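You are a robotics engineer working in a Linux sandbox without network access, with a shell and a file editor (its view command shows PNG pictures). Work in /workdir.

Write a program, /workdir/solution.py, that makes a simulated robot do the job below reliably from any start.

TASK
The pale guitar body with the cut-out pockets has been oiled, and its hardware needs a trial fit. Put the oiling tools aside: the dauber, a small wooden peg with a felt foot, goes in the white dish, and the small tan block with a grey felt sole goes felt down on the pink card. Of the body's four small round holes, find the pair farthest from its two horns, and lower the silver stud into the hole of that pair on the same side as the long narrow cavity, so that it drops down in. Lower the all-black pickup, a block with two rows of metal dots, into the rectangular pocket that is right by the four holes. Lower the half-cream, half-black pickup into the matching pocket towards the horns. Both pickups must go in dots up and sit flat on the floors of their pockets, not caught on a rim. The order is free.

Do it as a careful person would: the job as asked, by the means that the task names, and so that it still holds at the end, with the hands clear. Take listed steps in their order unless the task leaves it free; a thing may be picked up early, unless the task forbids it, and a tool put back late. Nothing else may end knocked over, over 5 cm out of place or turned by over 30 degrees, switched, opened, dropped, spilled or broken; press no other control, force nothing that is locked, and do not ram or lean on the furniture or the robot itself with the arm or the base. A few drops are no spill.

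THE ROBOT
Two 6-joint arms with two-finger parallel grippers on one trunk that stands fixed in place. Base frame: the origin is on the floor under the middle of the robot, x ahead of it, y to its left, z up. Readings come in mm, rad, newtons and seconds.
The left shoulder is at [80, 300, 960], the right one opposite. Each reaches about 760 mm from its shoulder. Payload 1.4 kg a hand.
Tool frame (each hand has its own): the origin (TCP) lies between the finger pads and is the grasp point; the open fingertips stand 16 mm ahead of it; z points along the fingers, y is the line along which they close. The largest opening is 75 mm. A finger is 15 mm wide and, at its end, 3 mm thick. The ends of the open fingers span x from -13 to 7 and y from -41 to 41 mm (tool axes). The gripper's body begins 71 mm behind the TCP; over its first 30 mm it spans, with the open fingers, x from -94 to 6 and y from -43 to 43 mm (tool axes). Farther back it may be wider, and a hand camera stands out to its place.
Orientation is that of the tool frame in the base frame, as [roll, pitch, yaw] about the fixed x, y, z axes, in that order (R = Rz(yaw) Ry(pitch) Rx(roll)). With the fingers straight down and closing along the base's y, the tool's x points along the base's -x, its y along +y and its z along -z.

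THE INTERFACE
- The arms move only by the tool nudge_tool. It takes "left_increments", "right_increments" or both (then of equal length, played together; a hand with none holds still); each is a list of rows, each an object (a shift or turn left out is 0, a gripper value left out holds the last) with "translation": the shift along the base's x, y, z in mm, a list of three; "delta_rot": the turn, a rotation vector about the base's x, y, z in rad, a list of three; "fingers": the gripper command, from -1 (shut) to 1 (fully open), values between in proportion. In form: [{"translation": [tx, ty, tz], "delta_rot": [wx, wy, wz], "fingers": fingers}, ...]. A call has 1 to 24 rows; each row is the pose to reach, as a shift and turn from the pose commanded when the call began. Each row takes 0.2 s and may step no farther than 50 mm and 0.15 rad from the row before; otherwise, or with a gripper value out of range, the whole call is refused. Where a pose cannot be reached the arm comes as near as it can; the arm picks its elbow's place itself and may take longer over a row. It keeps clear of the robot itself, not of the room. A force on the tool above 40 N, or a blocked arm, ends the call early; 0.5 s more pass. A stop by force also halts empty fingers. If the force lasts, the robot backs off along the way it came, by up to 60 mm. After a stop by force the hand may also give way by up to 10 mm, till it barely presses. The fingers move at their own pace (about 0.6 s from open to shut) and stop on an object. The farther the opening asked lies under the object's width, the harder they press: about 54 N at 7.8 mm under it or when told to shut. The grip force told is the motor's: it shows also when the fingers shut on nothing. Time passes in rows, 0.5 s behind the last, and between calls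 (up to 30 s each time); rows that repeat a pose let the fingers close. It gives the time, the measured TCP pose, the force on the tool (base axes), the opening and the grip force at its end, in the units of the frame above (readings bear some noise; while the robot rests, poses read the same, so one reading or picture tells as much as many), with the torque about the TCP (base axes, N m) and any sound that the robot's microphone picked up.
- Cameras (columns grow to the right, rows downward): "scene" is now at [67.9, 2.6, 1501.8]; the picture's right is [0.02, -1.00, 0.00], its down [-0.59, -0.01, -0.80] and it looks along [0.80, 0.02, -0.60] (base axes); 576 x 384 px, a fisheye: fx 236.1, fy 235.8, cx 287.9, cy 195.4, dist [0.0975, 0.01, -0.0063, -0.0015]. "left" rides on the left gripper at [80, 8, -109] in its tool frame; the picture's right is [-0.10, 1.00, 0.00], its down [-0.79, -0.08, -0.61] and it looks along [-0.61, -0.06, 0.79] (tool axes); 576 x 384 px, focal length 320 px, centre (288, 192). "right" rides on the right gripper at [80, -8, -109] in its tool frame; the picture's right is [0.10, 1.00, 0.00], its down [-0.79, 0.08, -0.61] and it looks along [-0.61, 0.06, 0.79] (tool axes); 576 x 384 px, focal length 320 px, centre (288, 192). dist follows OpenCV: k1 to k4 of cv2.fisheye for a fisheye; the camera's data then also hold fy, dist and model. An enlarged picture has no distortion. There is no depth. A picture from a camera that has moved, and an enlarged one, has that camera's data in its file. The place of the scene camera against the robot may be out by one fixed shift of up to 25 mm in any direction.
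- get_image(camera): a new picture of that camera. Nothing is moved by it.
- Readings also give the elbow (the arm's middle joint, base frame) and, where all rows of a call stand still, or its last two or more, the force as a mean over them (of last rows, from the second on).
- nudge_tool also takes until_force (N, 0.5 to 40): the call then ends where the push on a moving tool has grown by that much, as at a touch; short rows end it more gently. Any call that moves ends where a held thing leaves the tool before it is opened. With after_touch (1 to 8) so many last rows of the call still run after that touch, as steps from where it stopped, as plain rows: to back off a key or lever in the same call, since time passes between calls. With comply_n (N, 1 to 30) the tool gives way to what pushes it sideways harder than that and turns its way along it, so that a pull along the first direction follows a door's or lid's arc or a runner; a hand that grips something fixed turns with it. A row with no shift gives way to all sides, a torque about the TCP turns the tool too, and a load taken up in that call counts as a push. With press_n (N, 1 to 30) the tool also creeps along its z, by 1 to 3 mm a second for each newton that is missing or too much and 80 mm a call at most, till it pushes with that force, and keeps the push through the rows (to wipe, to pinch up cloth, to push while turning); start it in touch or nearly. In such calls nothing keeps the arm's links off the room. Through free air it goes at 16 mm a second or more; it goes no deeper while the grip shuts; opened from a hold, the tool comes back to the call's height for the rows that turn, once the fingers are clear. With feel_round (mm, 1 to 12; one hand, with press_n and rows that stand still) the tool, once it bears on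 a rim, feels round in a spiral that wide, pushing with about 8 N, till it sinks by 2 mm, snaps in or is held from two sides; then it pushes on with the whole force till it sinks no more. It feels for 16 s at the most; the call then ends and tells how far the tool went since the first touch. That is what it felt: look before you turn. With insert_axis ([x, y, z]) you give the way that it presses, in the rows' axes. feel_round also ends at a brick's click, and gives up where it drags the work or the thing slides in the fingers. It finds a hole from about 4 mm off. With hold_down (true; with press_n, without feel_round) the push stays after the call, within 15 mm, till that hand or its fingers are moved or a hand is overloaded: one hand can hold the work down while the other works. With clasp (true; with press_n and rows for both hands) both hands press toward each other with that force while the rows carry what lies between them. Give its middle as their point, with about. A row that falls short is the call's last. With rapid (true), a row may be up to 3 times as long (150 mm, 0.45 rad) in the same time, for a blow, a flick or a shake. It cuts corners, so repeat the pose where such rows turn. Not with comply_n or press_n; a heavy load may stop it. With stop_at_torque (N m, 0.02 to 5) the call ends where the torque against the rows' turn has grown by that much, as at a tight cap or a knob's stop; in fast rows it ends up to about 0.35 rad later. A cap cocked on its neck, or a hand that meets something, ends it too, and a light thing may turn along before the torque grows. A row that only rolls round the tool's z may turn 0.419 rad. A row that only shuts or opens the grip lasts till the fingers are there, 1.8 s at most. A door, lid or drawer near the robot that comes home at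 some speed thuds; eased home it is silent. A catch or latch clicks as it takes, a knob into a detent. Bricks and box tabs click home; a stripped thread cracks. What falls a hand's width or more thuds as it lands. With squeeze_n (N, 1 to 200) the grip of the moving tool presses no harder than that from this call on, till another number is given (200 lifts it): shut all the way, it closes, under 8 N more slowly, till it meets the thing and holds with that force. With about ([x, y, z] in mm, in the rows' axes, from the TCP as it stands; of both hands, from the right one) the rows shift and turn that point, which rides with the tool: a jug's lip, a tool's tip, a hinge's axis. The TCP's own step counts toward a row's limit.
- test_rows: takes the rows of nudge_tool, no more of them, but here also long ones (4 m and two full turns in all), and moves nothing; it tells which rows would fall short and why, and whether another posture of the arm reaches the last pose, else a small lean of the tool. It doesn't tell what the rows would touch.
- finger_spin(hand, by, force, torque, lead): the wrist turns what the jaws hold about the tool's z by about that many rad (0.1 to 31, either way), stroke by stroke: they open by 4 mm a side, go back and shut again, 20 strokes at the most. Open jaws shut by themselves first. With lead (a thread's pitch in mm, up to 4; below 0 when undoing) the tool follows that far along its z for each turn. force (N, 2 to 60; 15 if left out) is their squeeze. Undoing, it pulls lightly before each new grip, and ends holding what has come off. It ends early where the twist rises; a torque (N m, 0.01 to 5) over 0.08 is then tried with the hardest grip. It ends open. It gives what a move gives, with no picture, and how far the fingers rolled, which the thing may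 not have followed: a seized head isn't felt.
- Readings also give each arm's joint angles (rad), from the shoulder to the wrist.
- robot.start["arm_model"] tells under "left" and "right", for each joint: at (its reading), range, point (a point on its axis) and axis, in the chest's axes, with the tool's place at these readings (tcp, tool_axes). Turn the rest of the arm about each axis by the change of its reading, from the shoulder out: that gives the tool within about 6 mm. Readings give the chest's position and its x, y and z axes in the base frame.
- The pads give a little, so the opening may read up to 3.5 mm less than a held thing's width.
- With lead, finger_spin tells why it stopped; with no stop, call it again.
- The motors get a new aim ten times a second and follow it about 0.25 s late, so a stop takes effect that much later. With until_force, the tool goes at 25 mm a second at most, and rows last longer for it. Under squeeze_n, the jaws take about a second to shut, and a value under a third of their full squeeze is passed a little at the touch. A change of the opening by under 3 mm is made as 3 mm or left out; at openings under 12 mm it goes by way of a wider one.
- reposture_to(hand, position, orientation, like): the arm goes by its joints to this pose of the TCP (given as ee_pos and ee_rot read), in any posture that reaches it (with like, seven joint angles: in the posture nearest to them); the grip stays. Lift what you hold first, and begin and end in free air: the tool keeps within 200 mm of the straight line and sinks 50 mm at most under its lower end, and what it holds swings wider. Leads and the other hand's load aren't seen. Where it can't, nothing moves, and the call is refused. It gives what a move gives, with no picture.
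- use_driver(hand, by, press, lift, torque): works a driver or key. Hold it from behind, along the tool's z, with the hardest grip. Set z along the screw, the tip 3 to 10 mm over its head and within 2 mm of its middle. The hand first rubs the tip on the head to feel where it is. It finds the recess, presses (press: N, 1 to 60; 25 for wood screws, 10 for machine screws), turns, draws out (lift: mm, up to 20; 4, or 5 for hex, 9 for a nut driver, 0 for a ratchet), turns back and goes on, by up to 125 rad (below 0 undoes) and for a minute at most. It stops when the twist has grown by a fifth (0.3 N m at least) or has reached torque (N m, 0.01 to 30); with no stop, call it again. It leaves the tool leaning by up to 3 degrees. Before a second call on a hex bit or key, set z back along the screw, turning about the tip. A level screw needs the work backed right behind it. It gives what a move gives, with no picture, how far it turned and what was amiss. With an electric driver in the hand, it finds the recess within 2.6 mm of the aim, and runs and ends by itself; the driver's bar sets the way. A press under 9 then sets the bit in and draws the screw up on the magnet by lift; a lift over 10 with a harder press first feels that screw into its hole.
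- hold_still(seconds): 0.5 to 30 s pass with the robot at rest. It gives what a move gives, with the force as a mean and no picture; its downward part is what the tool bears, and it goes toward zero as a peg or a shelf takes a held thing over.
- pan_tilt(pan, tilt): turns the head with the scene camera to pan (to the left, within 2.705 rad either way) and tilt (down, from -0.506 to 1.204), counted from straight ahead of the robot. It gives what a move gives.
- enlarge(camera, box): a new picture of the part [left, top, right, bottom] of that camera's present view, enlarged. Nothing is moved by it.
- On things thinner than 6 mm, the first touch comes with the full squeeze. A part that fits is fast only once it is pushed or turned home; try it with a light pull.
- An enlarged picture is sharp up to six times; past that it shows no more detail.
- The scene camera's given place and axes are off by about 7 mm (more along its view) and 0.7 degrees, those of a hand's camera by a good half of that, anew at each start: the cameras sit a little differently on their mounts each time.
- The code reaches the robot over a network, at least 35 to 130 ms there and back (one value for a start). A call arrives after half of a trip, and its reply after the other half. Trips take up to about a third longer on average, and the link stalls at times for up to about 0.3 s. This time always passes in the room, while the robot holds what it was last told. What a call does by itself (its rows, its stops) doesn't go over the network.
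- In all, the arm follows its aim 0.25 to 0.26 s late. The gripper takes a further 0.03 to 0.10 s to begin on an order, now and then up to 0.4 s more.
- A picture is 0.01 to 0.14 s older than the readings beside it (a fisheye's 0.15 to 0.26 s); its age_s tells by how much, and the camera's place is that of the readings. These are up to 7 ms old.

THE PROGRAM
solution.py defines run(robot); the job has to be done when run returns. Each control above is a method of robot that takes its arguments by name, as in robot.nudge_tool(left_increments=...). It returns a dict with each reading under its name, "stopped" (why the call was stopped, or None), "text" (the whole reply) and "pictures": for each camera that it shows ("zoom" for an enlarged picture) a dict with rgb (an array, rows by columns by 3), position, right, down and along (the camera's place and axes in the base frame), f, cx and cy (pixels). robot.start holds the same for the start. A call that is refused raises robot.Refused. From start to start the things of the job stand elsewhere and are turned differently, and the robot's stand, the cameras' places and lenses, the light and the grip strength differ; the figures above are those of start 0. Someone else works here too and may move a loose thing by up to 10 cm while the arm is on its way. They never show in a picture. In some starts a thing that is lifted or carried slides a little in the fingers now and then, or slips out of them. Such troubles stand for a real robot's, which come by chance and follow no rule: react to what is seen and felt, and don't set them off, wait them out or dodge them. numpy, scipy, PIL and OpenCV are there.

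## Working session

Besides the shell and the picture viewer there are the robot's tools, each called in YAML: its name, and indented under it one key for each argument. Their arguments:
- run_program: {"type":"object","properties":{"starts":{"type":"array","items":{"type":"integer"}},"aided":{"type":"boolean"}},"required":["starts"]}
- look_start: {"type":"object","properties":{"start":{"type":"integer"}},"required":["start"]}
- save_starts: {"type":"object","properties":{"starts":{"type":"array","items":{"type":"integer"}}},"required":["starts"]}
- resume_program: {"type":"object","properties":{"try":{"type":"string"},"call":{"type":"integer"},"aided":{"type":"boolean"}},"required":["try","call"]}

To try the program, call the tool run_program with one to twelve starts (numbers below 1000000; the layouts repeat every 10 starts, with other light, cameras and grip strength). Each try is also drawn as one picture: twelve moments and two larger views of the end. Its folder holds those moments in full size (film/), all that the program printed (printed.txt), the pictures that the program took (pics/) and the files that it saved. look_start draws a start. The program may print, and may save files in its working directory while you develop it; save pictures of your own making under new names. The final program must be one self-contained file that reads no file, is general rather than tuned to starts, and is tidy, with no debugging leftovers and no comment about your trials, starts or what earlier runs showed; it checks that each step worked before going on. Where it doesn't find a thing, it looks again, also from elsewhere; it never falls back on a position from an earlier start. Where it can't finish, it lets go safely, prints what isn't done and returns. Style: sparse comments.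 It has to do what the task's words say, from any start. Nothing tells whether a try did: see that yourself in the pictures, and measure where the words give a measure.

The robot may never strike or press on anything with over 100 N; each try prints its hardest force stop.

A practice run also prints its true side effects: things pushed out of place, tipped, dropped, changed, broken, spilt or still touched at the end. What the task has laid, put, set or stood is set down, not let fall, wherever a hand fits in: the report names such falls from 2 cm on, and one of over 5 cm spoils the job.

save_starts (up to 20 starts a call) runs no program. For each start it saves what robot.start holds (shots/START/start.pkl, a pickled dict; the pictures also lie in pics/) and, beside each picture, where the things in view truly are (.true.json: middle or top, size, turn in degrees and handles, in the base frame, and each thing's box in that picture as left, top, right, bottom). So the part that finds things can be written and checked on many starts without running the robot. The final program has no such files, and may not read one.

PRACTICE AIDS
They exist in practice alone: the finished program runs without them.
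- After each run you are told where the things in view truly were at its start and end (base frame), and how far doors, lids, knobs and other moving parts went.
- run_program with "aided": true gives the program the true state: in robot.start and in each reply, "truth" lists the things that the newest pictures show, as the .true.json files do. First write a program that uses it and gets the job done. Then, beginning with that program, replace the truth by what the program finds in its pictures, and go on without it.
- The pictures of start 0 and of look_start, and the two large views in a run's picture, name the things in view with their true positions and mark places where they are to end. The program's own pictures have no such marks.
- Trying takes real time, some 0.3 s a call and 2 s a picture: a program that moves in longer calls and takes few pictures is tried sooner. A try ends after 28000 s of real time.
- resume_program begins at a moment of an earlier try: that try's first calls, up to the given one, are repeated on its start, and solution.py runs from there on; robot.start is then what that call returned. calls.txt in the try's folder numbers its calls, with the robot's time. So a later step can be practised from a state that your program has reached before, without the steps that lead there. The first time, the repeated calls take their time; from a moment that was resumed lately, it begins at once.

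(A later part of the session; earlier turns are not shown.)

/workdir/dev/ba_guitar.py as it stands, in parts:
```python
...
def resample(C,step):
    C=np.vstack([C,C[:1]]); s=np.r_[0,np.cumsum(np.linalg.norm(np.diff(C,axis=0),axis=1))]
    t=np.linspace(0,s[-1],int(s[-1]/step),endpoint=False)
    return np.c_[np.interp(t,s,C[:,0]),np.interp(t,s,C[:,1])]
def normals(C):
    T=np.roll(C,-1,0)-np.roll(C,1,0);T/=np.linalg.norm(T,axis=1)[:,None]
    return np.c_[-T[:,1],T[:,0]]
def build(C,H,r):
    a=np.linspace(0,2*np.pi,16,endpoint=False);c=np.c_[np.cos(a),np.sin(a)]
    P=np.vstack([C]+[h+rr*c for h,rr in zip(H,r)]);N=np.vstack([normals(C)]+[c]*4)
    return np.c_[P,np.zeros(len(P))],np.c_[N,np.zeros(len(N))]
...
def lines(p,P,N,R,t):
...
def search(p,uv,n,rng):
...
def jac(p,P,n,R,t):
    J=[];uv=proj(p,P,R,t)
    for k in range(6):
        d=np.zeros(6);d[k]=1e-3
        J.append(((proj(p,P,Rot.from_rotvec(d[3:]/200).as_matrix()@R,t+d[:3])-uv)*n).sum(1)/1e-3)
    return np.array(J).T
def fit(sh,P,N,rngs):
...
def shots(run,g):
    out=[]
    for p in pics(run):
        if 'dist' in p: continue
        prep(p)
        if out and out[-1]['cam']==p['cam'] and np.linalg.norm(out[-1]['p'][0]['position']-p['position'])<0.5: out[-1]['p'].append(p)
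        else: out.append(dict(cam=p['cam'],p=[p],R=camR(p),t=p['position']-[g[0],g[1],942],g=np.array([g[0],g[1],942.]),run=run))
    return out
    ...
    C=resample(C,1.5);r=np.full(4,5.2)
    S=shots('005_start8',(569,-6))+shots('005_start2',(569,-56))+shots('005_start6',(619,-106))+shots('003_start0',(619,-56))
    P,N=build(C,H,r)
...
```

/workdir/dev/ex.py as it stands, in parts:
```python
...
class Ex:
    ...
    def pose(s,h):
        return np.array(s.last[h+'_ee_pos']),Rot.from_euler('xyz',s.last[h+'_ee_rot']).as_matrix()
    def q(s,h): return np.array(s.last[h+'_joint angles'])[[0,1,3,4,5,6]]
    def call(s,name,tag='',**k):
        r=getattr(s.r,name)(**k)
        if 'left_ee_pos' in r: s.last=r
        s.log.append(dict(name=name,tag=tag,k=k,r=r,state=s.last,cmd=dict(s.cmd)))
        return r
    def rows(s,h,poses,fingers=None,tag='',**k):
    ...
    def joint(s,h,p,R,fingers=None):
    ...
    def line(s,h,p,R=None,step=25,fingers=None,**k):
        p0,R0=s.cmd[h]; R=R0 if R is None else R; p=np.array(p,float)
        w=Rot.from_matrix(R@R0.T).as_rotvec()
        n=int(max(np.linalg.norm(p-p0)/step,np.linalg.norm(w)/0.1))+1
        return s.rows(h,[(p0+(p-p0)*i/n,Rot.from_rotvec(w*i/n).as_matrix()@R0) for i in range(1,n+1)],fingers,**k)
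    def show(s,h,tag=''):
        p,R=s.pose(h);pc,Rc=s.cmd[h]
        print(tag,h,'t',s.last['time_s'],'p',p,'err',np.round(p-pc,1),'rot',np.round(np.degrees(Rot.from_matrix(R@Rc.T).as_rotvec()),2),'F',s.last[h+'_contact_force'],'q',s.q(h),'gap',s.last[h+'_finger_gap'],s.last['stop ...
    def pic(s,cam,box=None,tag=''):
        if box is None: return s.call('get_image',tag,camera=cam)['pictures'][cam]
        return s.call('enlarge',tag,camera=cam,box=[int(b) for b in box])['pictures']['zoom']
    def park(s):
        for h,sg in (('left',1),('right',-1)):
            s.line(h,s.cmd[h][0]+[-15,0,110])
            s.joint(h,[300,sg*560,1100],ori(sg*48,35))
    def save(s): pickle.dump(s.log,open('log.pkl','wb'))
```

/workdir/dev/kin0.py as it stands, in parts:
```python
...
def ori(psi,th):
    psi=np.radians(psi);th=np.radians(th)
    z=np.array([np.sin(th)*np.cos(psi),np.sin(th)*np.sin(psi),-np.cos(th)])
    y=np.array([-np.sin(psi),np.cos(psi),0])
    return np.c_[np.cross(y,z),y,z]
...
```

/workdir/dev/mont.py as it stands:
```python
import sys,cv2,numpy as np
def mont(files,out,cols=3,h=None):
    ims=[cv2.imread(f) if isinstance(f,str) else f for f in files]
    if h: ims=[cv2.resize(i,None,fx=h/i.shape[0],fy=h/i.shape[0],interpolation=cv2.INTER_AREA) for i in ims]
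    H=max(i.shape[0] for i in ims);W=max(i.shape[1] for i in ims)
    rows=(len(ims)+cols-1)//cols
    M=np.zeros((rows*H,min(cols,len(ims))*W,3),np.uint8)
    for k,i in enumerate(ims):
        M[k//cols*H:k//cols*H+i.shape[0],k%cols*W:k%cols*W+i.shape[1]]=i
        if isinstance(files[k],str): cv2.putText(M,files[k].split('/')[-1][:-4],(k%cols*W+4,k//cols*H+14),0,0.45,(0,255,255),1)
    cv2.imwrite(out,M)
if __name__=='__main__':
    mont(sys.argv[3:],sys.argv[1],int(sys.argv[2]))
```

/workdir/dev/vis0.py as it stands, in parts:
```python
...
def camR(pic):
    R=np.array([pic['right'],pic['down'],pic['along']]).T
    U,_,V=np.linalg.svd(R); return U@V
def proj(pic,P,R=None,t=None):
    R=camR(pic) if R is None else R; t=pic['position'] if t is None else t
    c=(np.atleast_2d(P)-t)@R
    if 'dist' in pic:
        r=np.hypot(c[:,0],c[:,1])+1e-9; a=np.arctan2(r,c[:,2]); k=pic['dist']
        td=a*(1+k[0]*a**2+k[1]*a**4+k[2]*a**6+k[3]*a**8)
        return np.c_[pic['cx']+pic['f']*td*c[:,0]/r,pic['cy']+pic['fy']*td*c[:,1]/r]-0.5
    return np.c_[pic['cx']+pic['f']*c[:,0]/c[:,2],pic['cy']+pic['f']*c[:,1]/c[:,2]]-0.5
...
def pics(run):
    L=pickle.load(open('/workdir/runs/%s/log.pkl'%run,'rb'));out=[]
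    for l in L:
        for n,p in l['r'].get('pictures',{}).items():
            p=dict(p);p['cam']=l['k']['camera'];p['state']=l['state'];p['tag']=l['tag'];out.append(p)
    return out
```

View /workdir/m.png

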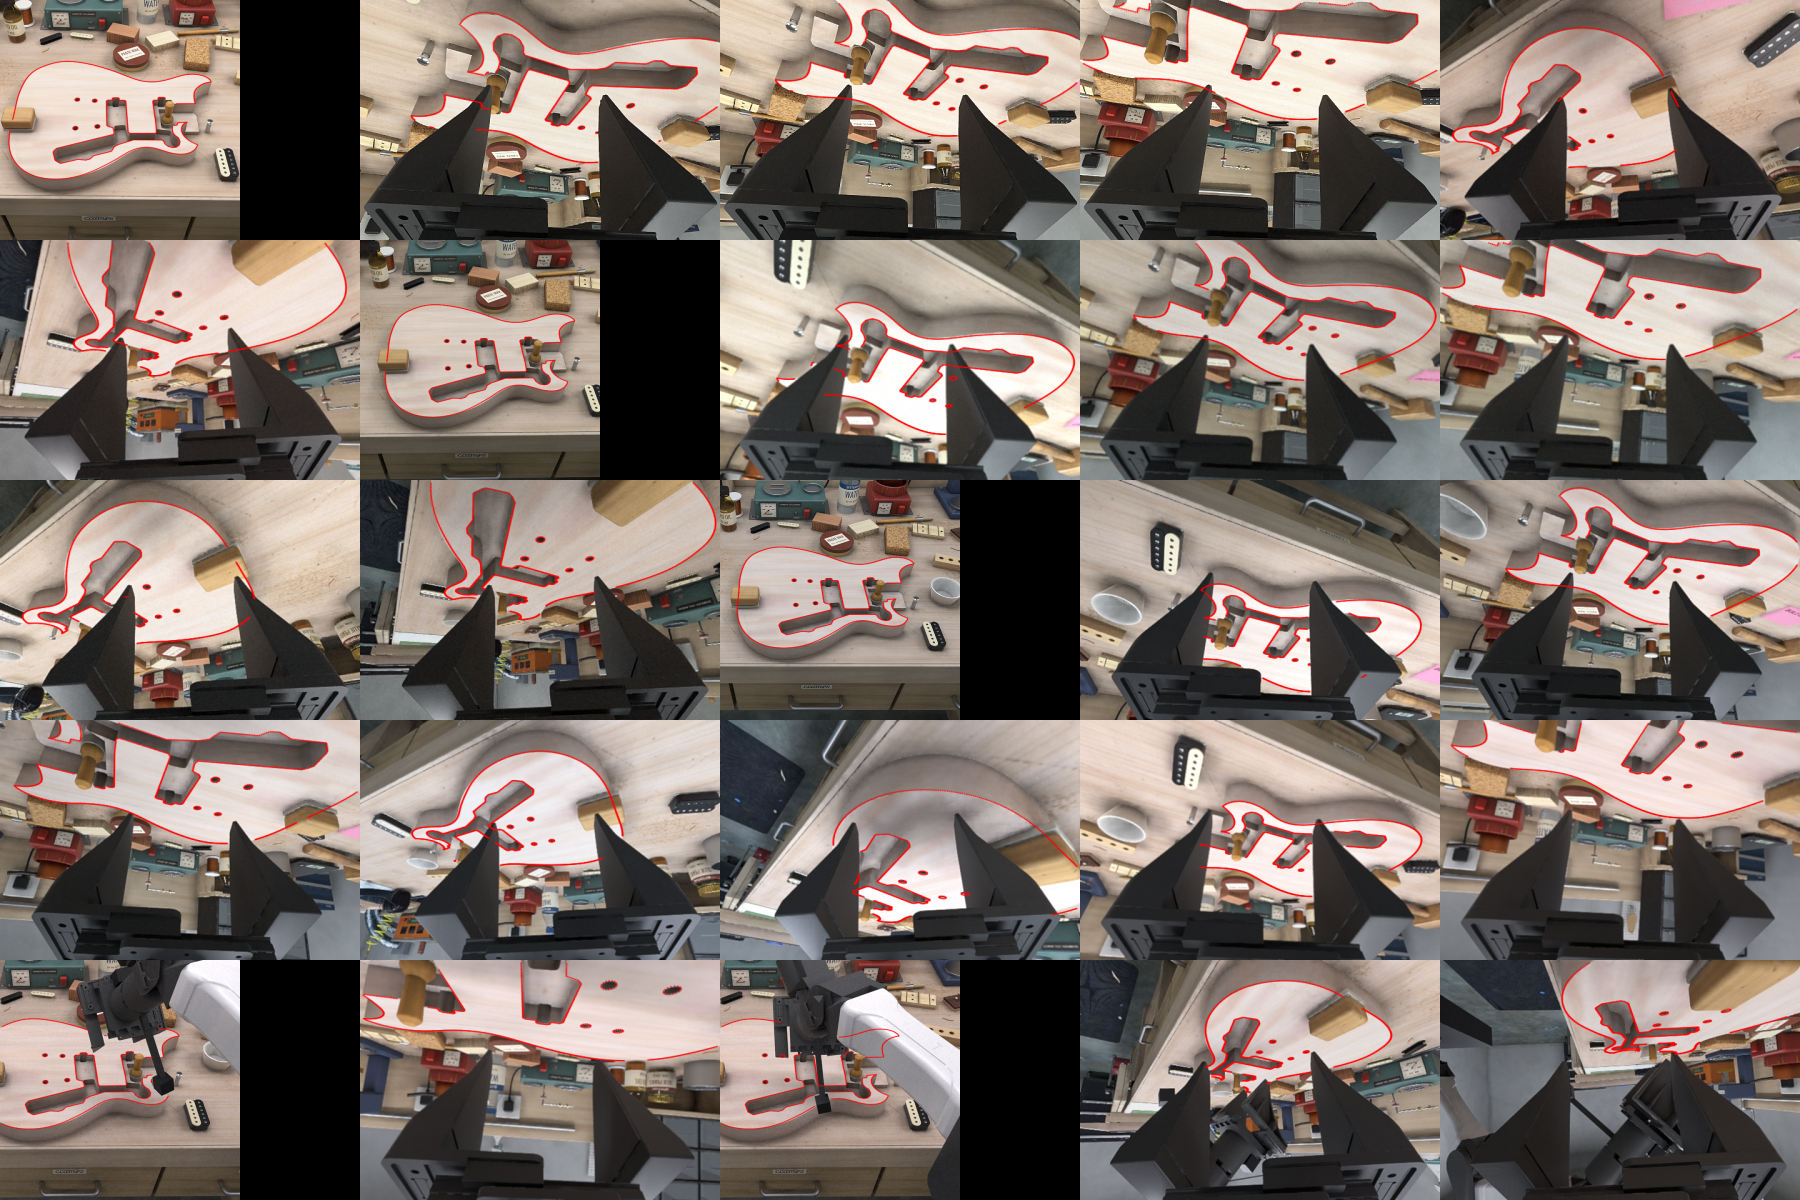

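```bash
cd /workdir/dev; cat > ba_guitar2.py <<'EOF'
from ba_guitar import *
import ba_guitar as B
np.set_printoptions(precision=2,suppress=True,linewidth=200)
S,C,H,r=pickle.load(open('ba0.pkl','rb'))
S=[s for s in S if not(s['run']=='003_start0' and s['cam']=='scene')]
keys=sorted({(s['run'],s['cam']) for s in S})
for s in S:
    for p in s['p']: p['f0']=p['f'];p['cx0']=p['cx'];p['cy0']=p['cy']
intr={k:np.zeros(1) for k in keys}
for it in range(14):
    P,N=build(C,H,r);nc=len(C);n0=nc+12;n1=n0+6*len(S);n=n1+len(keys)
    A=np.zeros((n,n));b=np.zeros(n);stat=[]
    rng=3 if it<8 else 2
    for si,sh in enumerate(S):
        rs=[]
        for p in sh['p']:
            uv,nn,k,ok=lines(p,P,N,sh['R'],sh['t'])
            if ok.sum()<5: continue
            idx=np.where(ok)[0];res,g=search(p,uv[ok],nn[ok],rng);J=jac(p,P[ok],nn[ok],sh['R'],sh['t'])
            w=(g>2.5)*np.minimum(g/12,1)/(1+(res/(rng/4))**2)
            M=np.zeros((len(idx),n));M[:,n0+6*si:n0+6*si+6]=J
            M[:,n1+keys.index((sh['run'],sh['cam']))]=((uv[ok]+.5-[p['cx'],p['cy']])*nn[ok]).sum(1)/100
            for row,i in enumerate(idx):
                if i<nc: M[row,i]=k[i]
                else:
                    h=(i-nc)//16;M[row,nc+3*h:nc+3*h+3]=k[i]*np.r_[N[i,:2],1]
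            A+=M.T@(M*w[:,None]);b+=M.T@(w*res);rs+=list(res[w>.2])
        stat.append(np.median(np.abs(rs)))
    A[np.diag_indices(n)]+=np.r_[np.full(n0,2.0),np.full(n1-n0,1e-3),np.full(len(keys),1e-2)]
    for i in range(nc):
        j=(i+1)%nc;A[i,i]+=3;A[j,j]+=3;A[i,j]-=3;A[j,i]-=3
    d=np.linalg.solve(A,b)
    C=C+normals(C)*d[:nc,None];hh=d[nc:n0].reshape(4,3);H=H+hh[:,:2];r=r+hh[:,2]
    for si,sh in enumerate(S):
        e=d[n0+6*si:n0+6*si+6];sh['t']=sh['t']+e[:3];sh['R']=Rot.from_rotvec(e[3:]/200).as_matrix()@sh['R']
    for i,k in enumerate(keys): intr[k]+=d[n1+i]
    for sh in S:
        for p in sh['p']: p['f']=p['f0']*(1+intr[sh['run'],sh['cam']][0]/100)
    if it in (3,7): C=resample(C,1.5)
    if it%4==1: print(it,np.array(stat),np.abs(d[:nc]).mean())
print({k:v.round(2) for k,v in intr.items()})
print(C.min(0),C.max(0),np.ptp(C,axis=0),H,r)
pickle.dump((S,C,H,r),open('ba1.pkl','wb'))
EOF
time python3 ba_guitar2.py
```

```text
1 [0.15 0.12 0.11 0.13 0.19 0.19 0.14 0.25 0.22 0.22 0.19 0.19 0.17 0.14 0.15 0.16 0.22 0.31 0.26 0.19 0.23 0.2  0.26] 0.13000579252553376
5 [0.13 0.11 0.1  0.11 0.15 0.16 0.11 0.21 0.19 0.19 0.15 0.15 0.16 0.12 0.12 0.13 0.18 0.29 0.22 0.15 0.22 0.15 0.22] 0.025512938138250146
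9 [0.12 0.1  0.1  0.11 0.15 0.16 0.11 0.21 0.18 0.19 0.15 0.14 0.16 0.12 0.11 0.13 0.17 0.24 0.22 0.14 0.22 0.15 0.21] 0.015598853682966483
13 [0.13 0.1  0.1  0.11 0.15 0.16 0.11 0.21 0.18 0.19 0.15 0.14 0.15 0.12 0.11 0.13 0.17 0.24 0.22 0.14 0.22 0.15 0.21] 0.012778087994839375
{('003_start0', 'left'): array([-0.76]), ('003_start0', 'right'): array([0.44]), ('005_start2', 'left'): array([-0.54]), ('005_start2', 'right'): array([1.04]), ('005_start2', 'scene'): array([-0.07]), ('005_start6', 'left'): array([-0.62]), ('005_start6', 'right'): array([0.81]), ('005_start6', 'scene'): array([-0.22]), ('005_start8', 'left'): array([-0.68]), ('005_start8', 'right'): array([0.72]), ('005_start8', 'scene'): array([0.23])}
[-165.16 -218.5 ] [167.38 217.71] [332.54 436.22] [[-46.63  84.85]
 [ 35.55  86.7 ]
 [-42.34  40.55]
 [ 32.02  48.45]] [4.95 4.86 4.99 4.82]
real	0m54.952s
user	1m45.870s
sys	0m1.629s
```

```bash
cd /workdir/dev; sed -i 's/np.full(len(keys),1e-2)/np.full(len(keys),1e9)/; s/np.full(n0,2.0)/np.full(n0,0.3)/' ba_guitar2.py; OMP_NUM_THREADS=2 python3 ba_guitar2.py | tail -7; python3 -c "
from ba_guitar import *
S,C,H,r=pickle.load(open('ba1.pkl','rb'))
P,N=build(C,H,r)
ims=[]
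for si,pi in ((3,1),(5,1),(9,1),(0,1)):
    sh=S[si];p=sh['p'][pi];uv,n,k,ok=lines(p,P,N,sh['R'],sh['t'])
    res,g=search(p,uv[ok],n[ok],2)
    im=cv2.resize(p['rgb'][:384,:,::-1],None,fx=1.5,fy=1.5,interpolation=cv2.INTER_CUBIC)
    for u,nn,rr,gg in zip(uv[ok],n[ok],res,g):
        if gg>2.5:
            a=(u+.5)*1.5-.5;b=a+nn*rr*20
            cv2.line(im,tuple((a*16).astype(int)),tuple((b*16).astype(int)),(0,0,255),1,cv2.LINE_AA,4)
    ims.append(im)
from mont import mont
mont(ims,'../m.png',2)
"
```

```text
9 [0.13 0.1  0.1  0.1  0.14 0.16 0.12 0.21 0.17 0.19 0.14 0.14 0.16 0.12 0.11 0.12 0.17 0.24 0.21 0.14 0.22 0.15 0.21] 0.004975320316068791
13 [0.13 0.1  0.1  0.1  0.14 0.16 0.11 0.21 0.17 0.19 0.14 0.14 0.16 0.12 0.11 0.13 0.17 0.23 0.21 0.15 0.22 0.14 0.21] 0.003110247328109413
{('003_start0', 'left'): array([-0.]), ('003_start0', 'right'): array([0.]), ('005_start2', 'left'): array([0.]), ('005_start2', 'right'): array([0.]), ('005_start2', 'scene'): array([-0.]), ('005_start6', 'left'): array([-0.]), ('005_start6', 'right'): array([0.]), ('005_start6', 'scene'): array([-0.]), ('005_start8', 'left'): array([-0.]), ('005_start8', 'right'): array([0.]), ('005_start8', 'scene'): array([-0.])}
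[-165.11 -219.97] [166.39 217.77] [331.5  437.74] [[-46.81  85.42]
 [ 35.14  86.84]
 [-42.46  41.03]
 [ 31.75  48.56]] [4.95 4.86 4.99 4.82]
```

View /workdir/m.png

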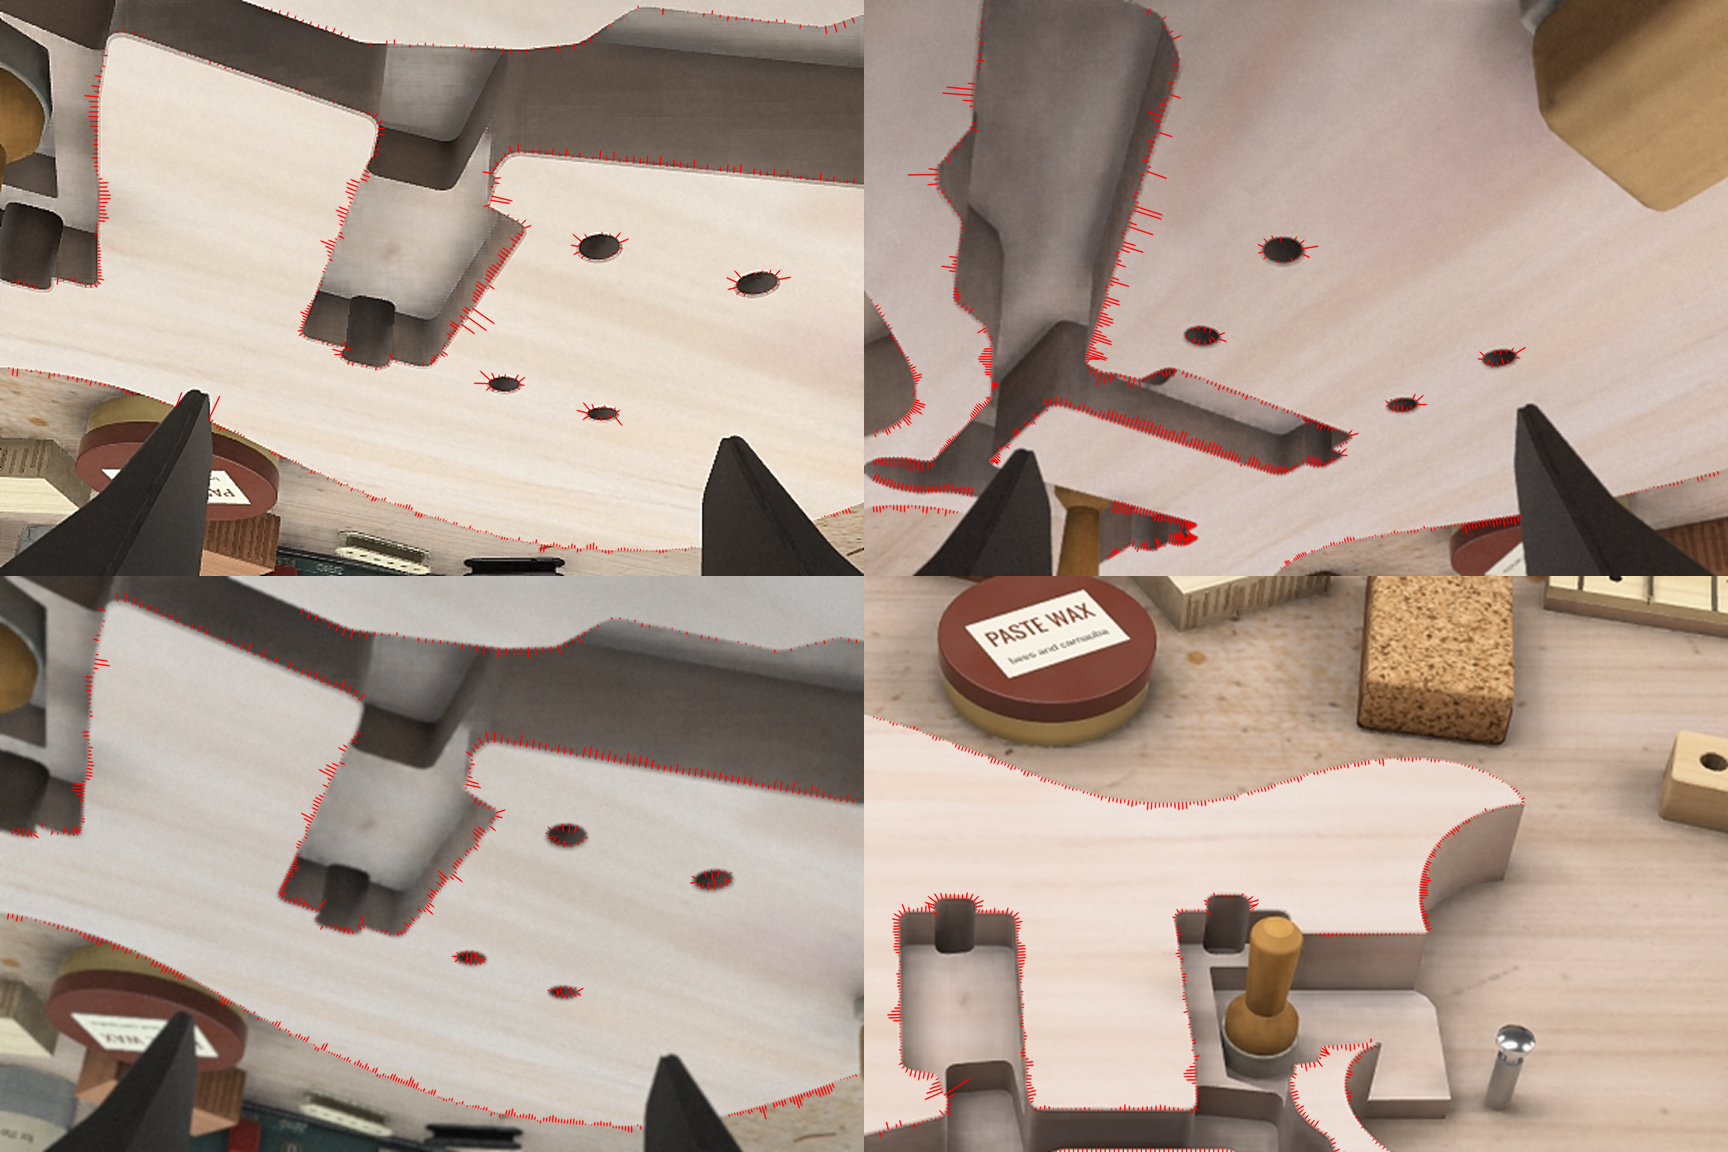

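```bash
cd /workdir/dev; cat > norm_guitar.py <<'EOF'
from ba_guitar import *
np.set_printoptions(precision=2,suppress=True,linewidth=200)
S,C,H,r=pickle.load(open('ba1.pkl','rb'))
def ang(m):
    c=C[m];return np.degrees(np.polyfit(c[:,1],c[:,0],1)[0])
a=[ang((abs(C[:,0]-23)<3)&(C[:,1]<-130)&(C[:,1]>-168)),ang((abs(C[:,0]+60)<3)&(C[:,1]<-30)&(C[:,1]>-76)),ang((abs(C[:,0]+77)<3)&(C[:,1]<-38)&(C[:,1]>-86))]
print(a)
a=np.radians(np.mean(a));R=np.array([[np.cos(a),-np.sin(a)],[np.sin(a),np.cos(a)]])
C=C@R.T;H=H@R.T
s=np.mean((np.array([330,435])-.6)/np.ptp(C,axis=0));C*=s;H*=s;o=(C.min(0)+C.max(0))/2;C-=o;H-=o;r=r*s
print(np.ptp(C,axis=0),H,r)
P,N=build(C,H,r)
R3=np.eye(3);R3[:2,:2]=R
for sh in S:
    sh['t']=R3@sh['t']*s-np.r_[o,0];sh['R']=R3@sh['R'];fit(sh,P,N,[2,2,2])
    p=sh['p'][0];R0=camR(p);t0=p['position'];t=sh['t']+sh['g']
    dr=np.degrees(Rot.from_matrix(sh['R']@R0.T).as_rotvec())
    if sh['cam']=='scene': print(sh['run'],'scene dt',t-t0,'dr',dr);continue
    st=p['state'];h=sh['cam'];tcp=np.array(st[h+'_ee_pos']);Rt=Rot.from_euler('xyz',st[h+'_ee_rot']).as_matrix()
    tcp2=t+sh['R']@R0.T@(tcp-t0)
    print(sh['run'],h,'q',np.array(st[h+'_joint angles'])[[0,1,3,4,5,6]],'dTCP',tcp2-tcp,'tool',Rt.T@(tcp2-tcp),'dr',dr,'tool',Rt.T@dr)
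pickle.dump((S,C,H,r),open('ba2.pkl','wb'))
m=(abs(C[:,0])<66)&(C[:,1]<25)&(C[:,1]>-150)
Cs=cv2.approxPolyDP(C.astype(np.float32)[:,None],0.2,True)[:,0]
print(len(Cs));print(Cs[(abs(Cs[:,0])<66)&(Cs[:,1]<25)&(Cs[:,1]>-180)].round(1).tolist().__repr__().replace('0000','')[:10])
print(' '.join('(%.1f,%.1f)'%tuple(c) for c in Cs[(abs(Cs[:,0])<66)&(Cs[:,1]<25)&(Cs[:,1]>-180)]))
EOF
python3 norm_guitar.py
```

```text
[np.float64(0.009977176173369014), np.float64(0.4490894353156719), np.float64(0.1533826429636069)]
[329.28 434.55] [[-47.03  85.6 ]
 [ 34.38  87.3 ]
 [-42.55  41.51]
 [ 31.14  49.26]] [4.92 4.83 4.96 4.79]
005_start8 scene dt [ 17.1    7.25 -15.43] dr [-0.9   0.37 -0.61]
005_start8 right q [0.49 0.68 0.61 1.51 1.61 0.22] dTCP [ 7.72 -0.49 -4.33] tool [-5.54 -2.67  6.39] dr [-0.23  0.97  0.59] tool [-0.21  1.02 -0.51]
005_start8 right q [0.5  0.43 0.94 1.29 1.64 0.15] dTCP [ 8.59 -0.1  -3.31] tool [-5.62 -3.02  6.64] dr [-0.49  0.96  0.51] tool [-0.12  1.07 -0.51]
005_start8 right q [0.65 0.56 0.89 1.11 1.79 0.32] dTCP [ 9.57 -1.69 -3.27] tool [-5.33 -4.12  7.73] dr [-1.04  1.08  0.62] tool [ 0.24  1.31 -0.92]
005_start8 left q [ 0.33  0.42  0.98  1.43  1.54 -0.1 ] dTCP [ 4.23  9.57 -4.49] tool [ 1.53 10.45  4.24] dr [2.5  4.03 2.51] tool [-1.36  4.71 -2.18]
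005_start8 left q [ 0.33  0.39  1.12  1.07  1.26 -0.45] dTCP [  3.7    7.82 -10.3 ] tool [8.94 7.92 6.18] dr [2.24 5.34 2.71] tool [ 0.49  5.17 -3.74]
005_start2 scene dt [-0.59 21.19 -6.72] dr [ 0.51 -0.26 -1.  ]
005_start2 right q [0.37 0.52 0.9  1.52 1.59 0.11] dTCP [-4.53 -0.06  1.08] tool [ 4.08  1.12 -1.94] dr [-1.59  0.24  4.07] tool [ 0.62  0.67 -4.28]
005_start2 right q [0.39 0.33 1.09 1.24 1.59 0.05] dTCP [-4.21 -1.16 -1.33] tool [ 4.48  0.3  -0.82] dr [-2.71 -0.1   3.43] tool [ 0.72  0.82 -4.23]
005_start2 right q [0.55 0.42 1.1  1.02 1.73 0.24] dTCP [-3.79 -1.71 -2.15] tool [ 4.6  -0.65 -0.64] dr [-3.53 -0.13  3.17] tool [ 0.96  0.83 -4.57]
005_start2 left q [0.44 0.53 0.81 1.45 1.58 0.02] dTCP [-0.21 10.99 -9.04] tool [7.59 9.9  6.84] dr [ 3.16  3.82 -1.66] tool [-0.64  4.78  2.02]
005_start2 left q [ 0.44  0.47  1.    1.08  1.32 -0.35] dTCP [ -0.12   9.78 -15.67] tool [15.28  6.36  8.21] dr [ 3.6   3.65 -1.5 ] tool [1.22 5.12 0.94]
005_start6 scene dt [-0.23  5.13 -3.61] dr [-0.5   0.66 -1.01]
005_start6 right q [ 0.25  0.45  1.    1.5   1.57 -0.01] dTCP [-5.03 -3.3   3.5 ] tool [ 4.97 -1.93 -4.48] dr [-2.39  2.78 -0.52] tool [1.68 3.29 0.21]
005_start6 right q [ 0.23  0.48  0.85  1.33  1.52 -0.11] dTCP [-6.03 -2.74 -1.29] tool [ 6.45 -0.52 -1.92] dr [-2.4   3.06 -0.86] tool [1.47 3.69 0.19]
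005_start6 right q [0.39 0.52 0.95 1.05 1.64 0.11] dTCP [-4.58 -5.49 -3.44] tool [ 6.75 -4.12 -0.64] dr [-2.74  2.77 -1.15] tool [ 2.24  3.38 -0.17]
005_start6 left q [0.55 0.7  0.5  1.52 1.6  0.11] dTCP [-6.89  4.86  0.03] tool [ 7.55  1.45 -3.46] dr [-1.34  2.85  3.24] tool [ 0.87  1.95 -3.99]
005_start6 left q [ 0.49  0.99  0.38  1.47  1.35 -0.3 ] dTCP [-9.39  7.88  1.93] tool [10.8  -2.06 -5.74] dr [-0.3   3.44  3.41] tool [ 1.38  1.64 -4.35]
003_start0 right q [0.28 0.38 1.03 1.46 1.57 0.01] dTCP [0.82 3.92 2.58] tool [-2.45  3.57 -1.98] dr [-0.   -1.23  1.71] tool [-0.15 -1.18 -1.73]
003_start0 right q [0.4  0.67 0.75 1.03 1.66 0.1 ] dTCP [ 0.25 -0.06  3.21] tool [-2.23 -0.13 -2.32] dr [-1.1  -0.88  1.27] tool [ 0.18 -0.56 -1.8 ]
003_start0 right q [0.51 0.78 0.79 0.85 1.91 0.37] dTCP [ 0.09 -0.5   3.48] tool [-2.54 -0.47 -2.39] dr [-1.18 -0.56  1.29] tool [-0.09 -0.54 -1.75]
003_start0 left q [ 0.29  0.25  1.28  1.09  1.25 -0.49] dTCP [ 0.65  2.17 -0.25] tool [ 1.15  1.9  -0.5 ] dr [-0.02  0.18  0.51] tool [-0.17  0.1  -0.51]
003_start0 left q [ 0.17  0.51  1.14  1.1   0.78 -1.05] dTCP [-0.66  0.42 -0.57] tool [ 0.77 -0.58 -0.04] dr [0.32 0.48 0.17] tool [ 0.14  0.4  -0.42]
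299
[[-64.6999
(-64.7,-130.1) (-60.5,-128.7) (-56.1,-127.9) (-53.1,-127.7) (-48.7,-128.1) (-44.3,-129.1) (-40.2,-130.9) (-36.6,-133.5) (-33.6,-136.8) (-31.4,-140.7) (-30.3,-141.2) (-30.1,-139.7) (-30.7,-135.3) (-31.7,-123.4) (-32.8,-122.3) (-37.0,-120.8) (-38.3,-120.0) (-38.9,-118.7) (-40.2,-112.8) (-41.3,-111.9) (-44.2,-111.1) (-46.8,-109.7) (-52.8,-109.2) (-58.7,-110.0) (-61.5,-110.9) (-65.3,-113.2) (-64.4,12.2) (-63.3,9.4) (-62.4,8.2) (-61.1,7.5) (-59.7,7.1) (-56.7,6.9) (-55.2,7.2) (-52.6,8.5) (-45.4,10.4) (-44.5,11.6) (-42.0,20.2) (-41.1,21.4) (-39.8,22.1) (-38.3,22.4) (27.3,23.9) (30.3,23.6) (31.5,22.9) (32.5,21.7) (33.1,18.8) (32.9,12.8) (33.6,11.6) (37.9,10.5) (39.1,9.6) (39.9,8.3) (40.1,6.8) (40.1,0.9) (39.6,-2.0) (38.5,-3.1) (37.2,-3.7) (34.2,-4.1) (32.9,-4.9) (32.3,-15.3) (31.7,-16.6) (30.5,-17.6) (29.2,-18.1) (26.2,-18.4) (-42.3,-20.2) (-49.8,-19.8) (-57.2,-21.0) (-58.5,-21.7) (-59.5,-22.8) (-60.0,-24.2) (-60.5,-65.9) (-60.4,-73.4) (-59.8,-74.8) (-58.8,-75.9) (-57.5,-76.6) (-44.1,-77.7) (-29.2,-77.8) (-3.9,-76.9) (27.4,-76.7) (30.4,-76.9) (31.8,-77.4) (32.9,-78.4) (33.5,-79.8) (33.9,-82.7) (33.9,-87.2) (34.6,-88.5) (39.0,-89.3) (40.4,-89.9) (41.5,-90.9) (42.1,-92.3) (42.5,-95.2) (42.4,-101.2) (42.0,-102.6) (41.1,-103.8) (39.8,-104.5) (38.3,-104.8) (35.3,-104.8) (34.3,-105.7) (34.0,-114.6) (32.7,-117.3) (31.5,-118.2) (30.0,-118.5) (24.1,-118.2) (22.6,-118.6) (22.4,-120.1) (22.8,-130.5) (22.8,-166.3) (23.1,-167.8) (24.7,-168.0) (30.6,-167.6) (35.1,-167.7) (41.0,-168.3) (45.4,-169.0) (51.2,-170.5) (56.8,-172.5)
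```

```bash
cd /workdir; cat > solution.py <<'EOF'
import sys; sys.path.insert(0,'/workdir/dev')
from ex import *
from vis0 import proj
def run(robot):
    e=Ex(robot)
    e.park()
    e.call('pan_tilt',pan=0,tilt=0.8)
    r=e.call('get_image',camera='scene'); sc=r['pictures']['scene']
    T={t['name']:np.array(t.get('centre',t.get('top'))) for t in r['truth']}
    g=T['bridge pickup pocket']+[6,-1,-3]
    def z(P,h,tag=''):
        u,v=proj(sc,P)[0]; return e.pic('scene',[u-h,v-h,u+h,v+h],tag)
    def hz(h,P,w,tag=''):
        p=e.pic(h,None,tag); u,v=proj(p,P)[0]; u=np.clip(u,w,576-w); v=np.clip(v,w/1.5,384-w/1.5)
        return e.pic(h,[u-w,v-w/1.5,u+w,v+w/1.5],tag)
    z(g,78,'g'); z(g+[-10,-110,20],48,'g'); z(g+[-10,110,20],48,'g'); z(T['black pickup'],32,'g'); z(T['cream striped pickup'],32,'g')
    for h,sg in (('right',-1),('left',1)):
        e.joint(h,[470,sg*330,1000],ori(-sg*15,12))
        for f in (1,0.4,-0.2,-0.7,-1,1):
            e.rows(h,[e.cmd[h]]*5,fingers=f); e.show(h)
            e.pic(h,None,'fing'); e.pic(h,[180,105,396,249],'fing')
        if h=='right':
            st=g+[-19,-194,-3]
            e.joint(h,st+[-35,-5,60],ori(10,38)); e.line(h,st+[-35,-5,25]); hz(h,st,72,'stud')
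            e.line(h,st+[-35,-5,75])
            d=T['felt oil dauber']; e.joint(h,d+[-30,-8,60],ori(15,35)); hz(h,d,130,'dauber')
            c=T['cream striped pickup']; e.joint(h,c+[-20,0,100],ori(0,20));e.line(h,c+[-20,0,45]); hz(h,c,130,'cream')
            e.joint(h,c+[-20,0,90],ori(0,45));e.line(h,c+[-20,0,40]); hz(h,c,110,'cream')
            e.line(h,c+[-20,0,130])
            zz=np.array([0,1.,0]); y=np.array([-.8,0,.6]); 
            e.joint(h,[400,-60,1130],ori(70,80)); e.joint(h,[420,-30,1180],np.c_[np.cross(y,zz),y,zz]); e.show(h)
            z(e.pose(h)[0]+[0,-50,0],60,'side'); z(e.pose(h)[0],32,'side')
            e.joint(h,[400,-60,1130],ori(70,80))
        else:
            b=T['felt waxing block']; e.joint(h,b+[-30,0,70],ori(0,35)); hz(h,b,144,'block')
            c=T['black pickup']; e.joint(h,c+[-20,0,100],ori(0,35));e.line(h,c+[-20,0,45]); hz(h,c,130,'black')
            e.line(h,c+[-20,0,130])
        e.joint(h,[300,sg*560,1100],ori(sg*48,35))
    e.save()
EOF
```

```text
(no output)
```

run_program:
  starts: [8,7]
  aided: true

```text
start 8: the program ran to its end; ended at 73 s after 81 calls; force stops 0; side effects: none; picture: runs/006_start8/film.png
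truly, at the start (base frame, mm): bridge stud middle [550.0, -200.0, 918.0], turned -90.0 degrees; lower tailpiece hole top [522.0, 78.0, 916.0], turned -15.0 degrees; felt oil dauber middle [564.0, -113.0, 943.0], turned -90.0 degrees; white oil dish middle [584.0, -450.0, 918.0], turned 3.0 degrees; felt waxing block middle [530.0, 190.0, 958.0], turned -90.0 degrees; build card middle [447.0, 302.0, 901.0], turned 76.0 degrees; black pickup middle [559.0, 351.0, 910.0], turned 31.0 degrees; bridge pickup pocket top [563.0, -5.0, 924.0], turned -90.0 degrees; cream striped pickup middle [460.0, -220.0, 910.0], turned -90.0 degrees; neck pickup pocket top [564.0, -103.0, 924.0], turned -90.0 degrees; hardware drawer middle [600.0, -360.0, 740.0], slid to 0.0 (shut 0.0, open 360.0); tool drawer middle [600.0, 420.0, 740.0], slid to 0.0 (shut 0.0, open 360.0); guitar body middle [569.0, -6.0, 921.0], turned -90.0 degrees; drilled stud holder middle [705.0, -350.0, 911.0], turned -108.0 degrees; clamp drawer middle [600.0, 30.0, 740.0], slid to 0.0 (shut 0.0, open 360.0)
truly, at the end (base frame, mm): lower tailpiece hole top [522.0, 78.0, 916.0], turned -15.0 degrees; felt oil dauber middle [564.0, -113.0, 943.0], turned -90.0 degrees; white oil dish middle [584.0, -450.0, 918.0], turned 3.0 degrees; felt waxing block middle [530.0, 190.0, 958.0], turned -90.0 degrees; build card middle [447.0, 302.0, 901.0], turned 76.0 degrees; black pickup middle [559.0, 351.0, 910.0], turned 31.0 degrees; bridge pickup pocket top [563.0, -5.0, 924.0], turned -90.0 degrees; cream striped pickup middle [460.0, -220.0, 910.0], turned -90.0 degrees; neck pickup pocket top [564.0, -103.0, 924.0], turned -90.0 degrees; wooden mallet middle [712.0, 555.0, 930.0], turned 88.0 degrees
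truly, parts that move: hardware drawer slides from 0 (shut) to 360 (open) mm: 0 at the start, 0 to 0 on the way, 0 at the end; tool drawer slides from 0 (shut) to 360 (open) mm: 0 at the start, 0 to 0 on the way, 0 at the end; clamp drawer slides from 0 (shut) to 360 (open) mm: 0 at the start, 0 to 0 on the way, 0 at the end; maple board middle fret slides from 0 (shut) to 2 (open) mm: 0 at the start, 0 to 0 on the way, 0 at the end; rosewood board middle fret slides from 0 (shut) to 2 (open) mm: 0 at the start, 0 to 0 on the way, 0 at the end; bench scale tare button slides from 0 (shut) to 2 (open) mm: -0 at the start, -0 to -0 on the way, -0 at the end
 right t 14.5 p [ 469.4 -330.  1003.7] err [-0.6 -0.   3.7] rot [-0.11 -0.36 -0.46] F [-6.3, 0.0, -2.6] q [-0.066  0.55   1.009  1.377  1.506 -0.314] gap 74.9 None
 right t 16.4 p [ 469.5 -329.8 1003.3] err [-0.5  0.2  3.3] rot [-0.11 -0.36 -0.34] F [-5.3, -0.1, -2.4] q [-0.065  0.552  1.009  1.377  1.508 -0.314] gap 53.1 None
 right t 18.4 p [ 469.7 -329.7 1003.5] err [-0.3  0.3  3.5] rot [-0.14 -0.25 -0.28] F [-6.0, 0.0, -2.4] q [-0.065  0.555  1.002  1.381  1.508 -0.316] gap 30.1 None
 right t 20.4 p [ 470.2 -329.5 1001.7] err [0.2 0.5 1.7] rot [-0.14 -0.25 -0.34] F [0.5, -1.0, 1.1] q [-0.065  0.555  1.011  1.374  1.508 -0.314] gap 10.9 None
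 right t 22.4 p [ 470.2 -329.5 1001.6] err [0.2 0.5 1.6] rot [-0.14 -0.25 -0.23] F [2.2, -1.0, 2.4] q [-0.065  0.555  1.011  1.374  1.508 -0.316] gap 0.0 None
 right t 24.6 p [ 469.9 -329.4 1001.3] err [-0.1  0.6  1.3] rot [-0.17 -0.14 -0.23] F [0.6, -0.4, 0.7] q [-0.065  0.555  1.011  1.374  1.508 -0.316] gap 74.9 None
 right t 42.2 p [ 417.   -30.  1179.3] err [-3.   0.  -0.7] rot [-0.18 -0.16  0.08] F [-8.1, -2.3, -4.0] q [ 0.264  0.194  1.63  -0.239  0.264  0.628] gap 74.9 None
 left t 53.0 p [ 468.3  333.4 1002. ] err [-1.7  3.4  2. ] rot [ 0.22 -0.39  0.25] F [-6.5, 0.4, -3.0] q [-0.073  0.545  1.025  1.368  1.506 -0.325] gap 74.9 None
 left t 55.0 p [ 469.   332.9 1001.9] err [-1.   2.9  1.9] rot [ 0.25 -0.28  0.25] F [-3.7, -1.3, -1.9] q [-0.072  0.548  1.019  1.37   1.508 -0.323] gap 53.1 None
 left t 57.0 p [ 469.   332.9 1001.9] err [-1.   2.9  1.9] rot [ 0.25 -0.28  0.08] F [-4.2, 0.1, -1.5] q [-0.072  0.548  1.019  1.37   1.508 -0.326] gap 30.1 None
 left t 59.0 p [ 468.7  332.8 1001.9] err [-1.3  2.8  1.9] rot [ 0.03 -0.22  0.15] F [-4.7, -0.6, -2.9] q [-0.073  0.548  1.019  1.372  1.503 -0.326] gap 10.9 None
 left t 61.0 p [ 468.8  332.4 1001.9] err [-1.2  2.4  1.9] rot [ 0.03 -0.22  0.15] F [-3.3, -0.3, -0.6] q [-0.072  0.548  1.019  1.372  1.503 -0.326] gap 0.0 None
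 left t 63.1 p [ 468.8  332.5 1002. ] err [-1.2  2.5  2. ] rot [ 0.03 -0.22  0.15] F [-5.6, 0.2, -2.0] q [-0.072  0.548  1.019  1.372  1.503 -0.326] gap 74.9 None

start 7: the program ran to its end; ended at 71 s after 81 calls; force stops 0; side effects: none; picture: runs/006_start7/film.png
truly, at the start (base frame, mm): bridge stud middle [550.0, -250.0, 918.0], turned -90.0 degrees; lower tailpiece hole top [522.0, 28.0, 916.0], turned -15.0 degrees; felt oil dauber middle [564.0, -163.0, 943.0], turned -90.0 degrees; white oil dish middle [497.0, -395.0, 918.0], turned -118.0 degrees; felt waxing block middle [530.0, 140.0, 958.0], turned -90.0 degrees; build card middle [482.0, 449.0, 901.0], turned 67.0 degrees; black pickup middle [612.0, 243.0, 910.0], turned 103.0 degrees; bridge pickup pocket top [563.0, -55.0, 924.0], turned -90.0 degrees; cream striped pickup middle [460.0, -270.0, 910.0], turned -90.0 degrees; neck pickup pocket top [564.0, -153.0, 924.0], turned -90.0 degrees; tool drawer middle [600.0, 370.0, 740.0], slid to 0.0 (shut 0.0, open 360.0); hardware drawer middle [600.0, -410.0, 740.0], slid to 0.0 (shut 0.0, open 360.0); guitar body middle [569.0, -56.0, 921.0], turned -90.0 degrees; drilled stud holder middle [705.0, -400.0, 911.0], turned -108.0 degrees; clamp drawer middle [600.0, -20.0, 740.0], slid to 0.0 (shut 0.0, open 360.0)
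truly, at the end (base frame, mm): lower tailpiece hole top [522.0, 28.0, 916.0], turned -15.0 degrees; felt oil dauber middle [564.0, -163.0, 943.0], turned -90.0 degrees; white oil dish middle [497.0, -395.0, 918.0], turned -118.0 degrees; felt waxing block middle [530.0, 140.0, 958.0], turned -90.0 degrees; build card middle [482.0, 449.0, 901.0], turned 67.0 degrees; black pickup middle [612.0, 243.0, 910.0], turned 103.0 degrees; bridge pickup pocket top [563.0, -55.0, 924.0], turned -90.0 degrees; cream striped pickup middle [460.0, -270.0, 910.0], turned -90.0 degrees; neck pickup pocket top [564.0, -153.0, 924.0], turned -90.0 degrees
truly, parts that move: tool drawer slides from 0 (shut) to 360 (open) mm: 0 at the start, 0 to 0 on the way, 0 at the end; hardware drawer slides from 0 (shut) to 360 (open) mm: 0 at the start, 0 to 0 on the way, 0 at the end; clamp drawer slides from 0 (shut) to 360 (open) mm: 0 at the start, 0 to 0 on the way, 0 at the end; bench scale tare button slides from 0 (shut) to 2 (open) mm: -0 at the start, -0 to -0 on the way, -0 at the end
 right t 14.1 p [ 468.3 -329.5 1002.1] err [-1.7  0.5  2.1] rot [-0.14 -0.25 -0.34] F [-5.0, -0.2, -1.9] q [-0.065  0.545  1.025  1.37   1.506 -0.316] gap 75.1 None
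 right t 16.0 p [ 468.8 -329.3 1001.8] err [-1.2  0.7  1.8] rot [-0.06 -0.11 -0.2 ] F [-4.8, 0.0, -2.6] q [-0.065  0.548  1.018  1.374  1.506 -0.318] gap 52.9 None
 right t 17.9 p [ 469.1 -329.6 1001.1] err [-0.9  0.4  1.1] rot [-0.13 -0.3  -0.23] F [-0.2, -0.1, 1.0] q [-0.065  0.548  1.025  1.365  1.506 -0.316] gap 30.1 None
 right t 19.7 p [ 468.3 -329.4 1001.3] err [-1.7  0.6  1.3] rot [-0.09  0.   -0.2 ] F [-4.4, -0.2, -3.0] q [-0.065  0.55   1.019  1.374  1.506 -0.316] gap 11.0 None
 right t 21.4 p [ 468.8 -329.6 1001.1] err [-1.2  0.4  1.1] rot [-0.14 -0.25 -0.23] F [0.5, -0.8, 1.5] q [-0.065  0.548  1.023  1.368  1.506 -0.316] gap 0.0 None
 right t 23.5 p [ 468.5 -329.7 1001.1] err [-1.5  0.3  1.1] rot [-0.17 -0.14 -0.05] F [1.0, -0.3, 0.9] q [-0.065  0.548  1.021  1.37   1.506 -0.319] gap 74.5 None
 right t 40.1 p [ 417.3  -30.5 1178.3] err [-2.7 -0.5 -1.7] rot [-0.11  0.25 -0.18] F [-5.9, 0.4, -2.6] q [ 0.264  0.194  1.635 -0.251  0.267  0.641] gap 74.5 None
 left t 50.8 p [ 468.4  329.2 1001.9] err [-1.6 -0.8  1.9] rot [ 0.   -0.33  0.43] F [-5.0, -0.5, -1.6] q [-0.065  0.545  1.025  1.368  1.504 -0.312] gap 75.1 None
 left t 52.9 p [ 468.8  329.  1002. ] err [-1.2 -1.   2. ] rot [ 0.03 -0.22  0.32] F [-6.0, -0.4, -2.4] q [-0.065  0.548  1.018  1.372  1.504 -0.314] gap 52.9 None
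 left t 54.7 p [ 469.4  329.3 1002.2] err [-0.6 -0.7  2.2] rot [ 0.06 -0.11  0.15] F [-5.2, 0.0, -1.8] q [-0.065  0.552  1.011  1.377  1.504 -0.318] gap 30.1 None
 left t 56.6 p [ 469.7  329.2 1001. ] err [-0.3 -0.8  1. ] rot [ 0.03 -0.22  0.2 ] F [0.8, -0.1, 1.4] q [-0.065  0.552  1.019  1.368  1.506 -0.316] gap 11.0 None
 left t 58.5 p [ 468.6  329.2 1001.1] err [-1.4 -0.8  1.1] rot [0.04 0.07 0.19] F [-3.5, -0.3, -2.7] q [-0.065  0.553  1.014  1.377  1.506 -0.316] gap 0.0 None
 left t 60.5 p [ 468.9  328.8 1001. ] err [-1.1 -1.2  1. ] rot [ 0.01 -0.04  0.19] F [1.4, -0.5, 0.3] q [-0.065  0.552  1.016  1.374  1.506 -0.316] gap 74.5 None
```

```bash
cd /workdir/dev; python3 -c "
from vis0 import *
from mont import mont
P=pics('006_start8')
z=[p for p in P if p['f']>330 and p['tag'] in('stud','dauber','cream','block','black')]
mont([p['rgb'][::-1,::-1,::-1].copy() for p in z],'../m.png',3)
z=[p for p in P if p['tag']=='side']+[p for p in P if p['tag']=='fing' and p['cam']=='right'][5:10:4]
mont([z[0]['rgb'][...,::-1].copy(),z[1]['rgb'][...,::-1].copy(),np.vstack([z[2]['rgb'][:288,:,::-1],z[3]['rgb'][:288,:,::-1]])],'../m1.png',3)
"
```

```text
(no output)
```

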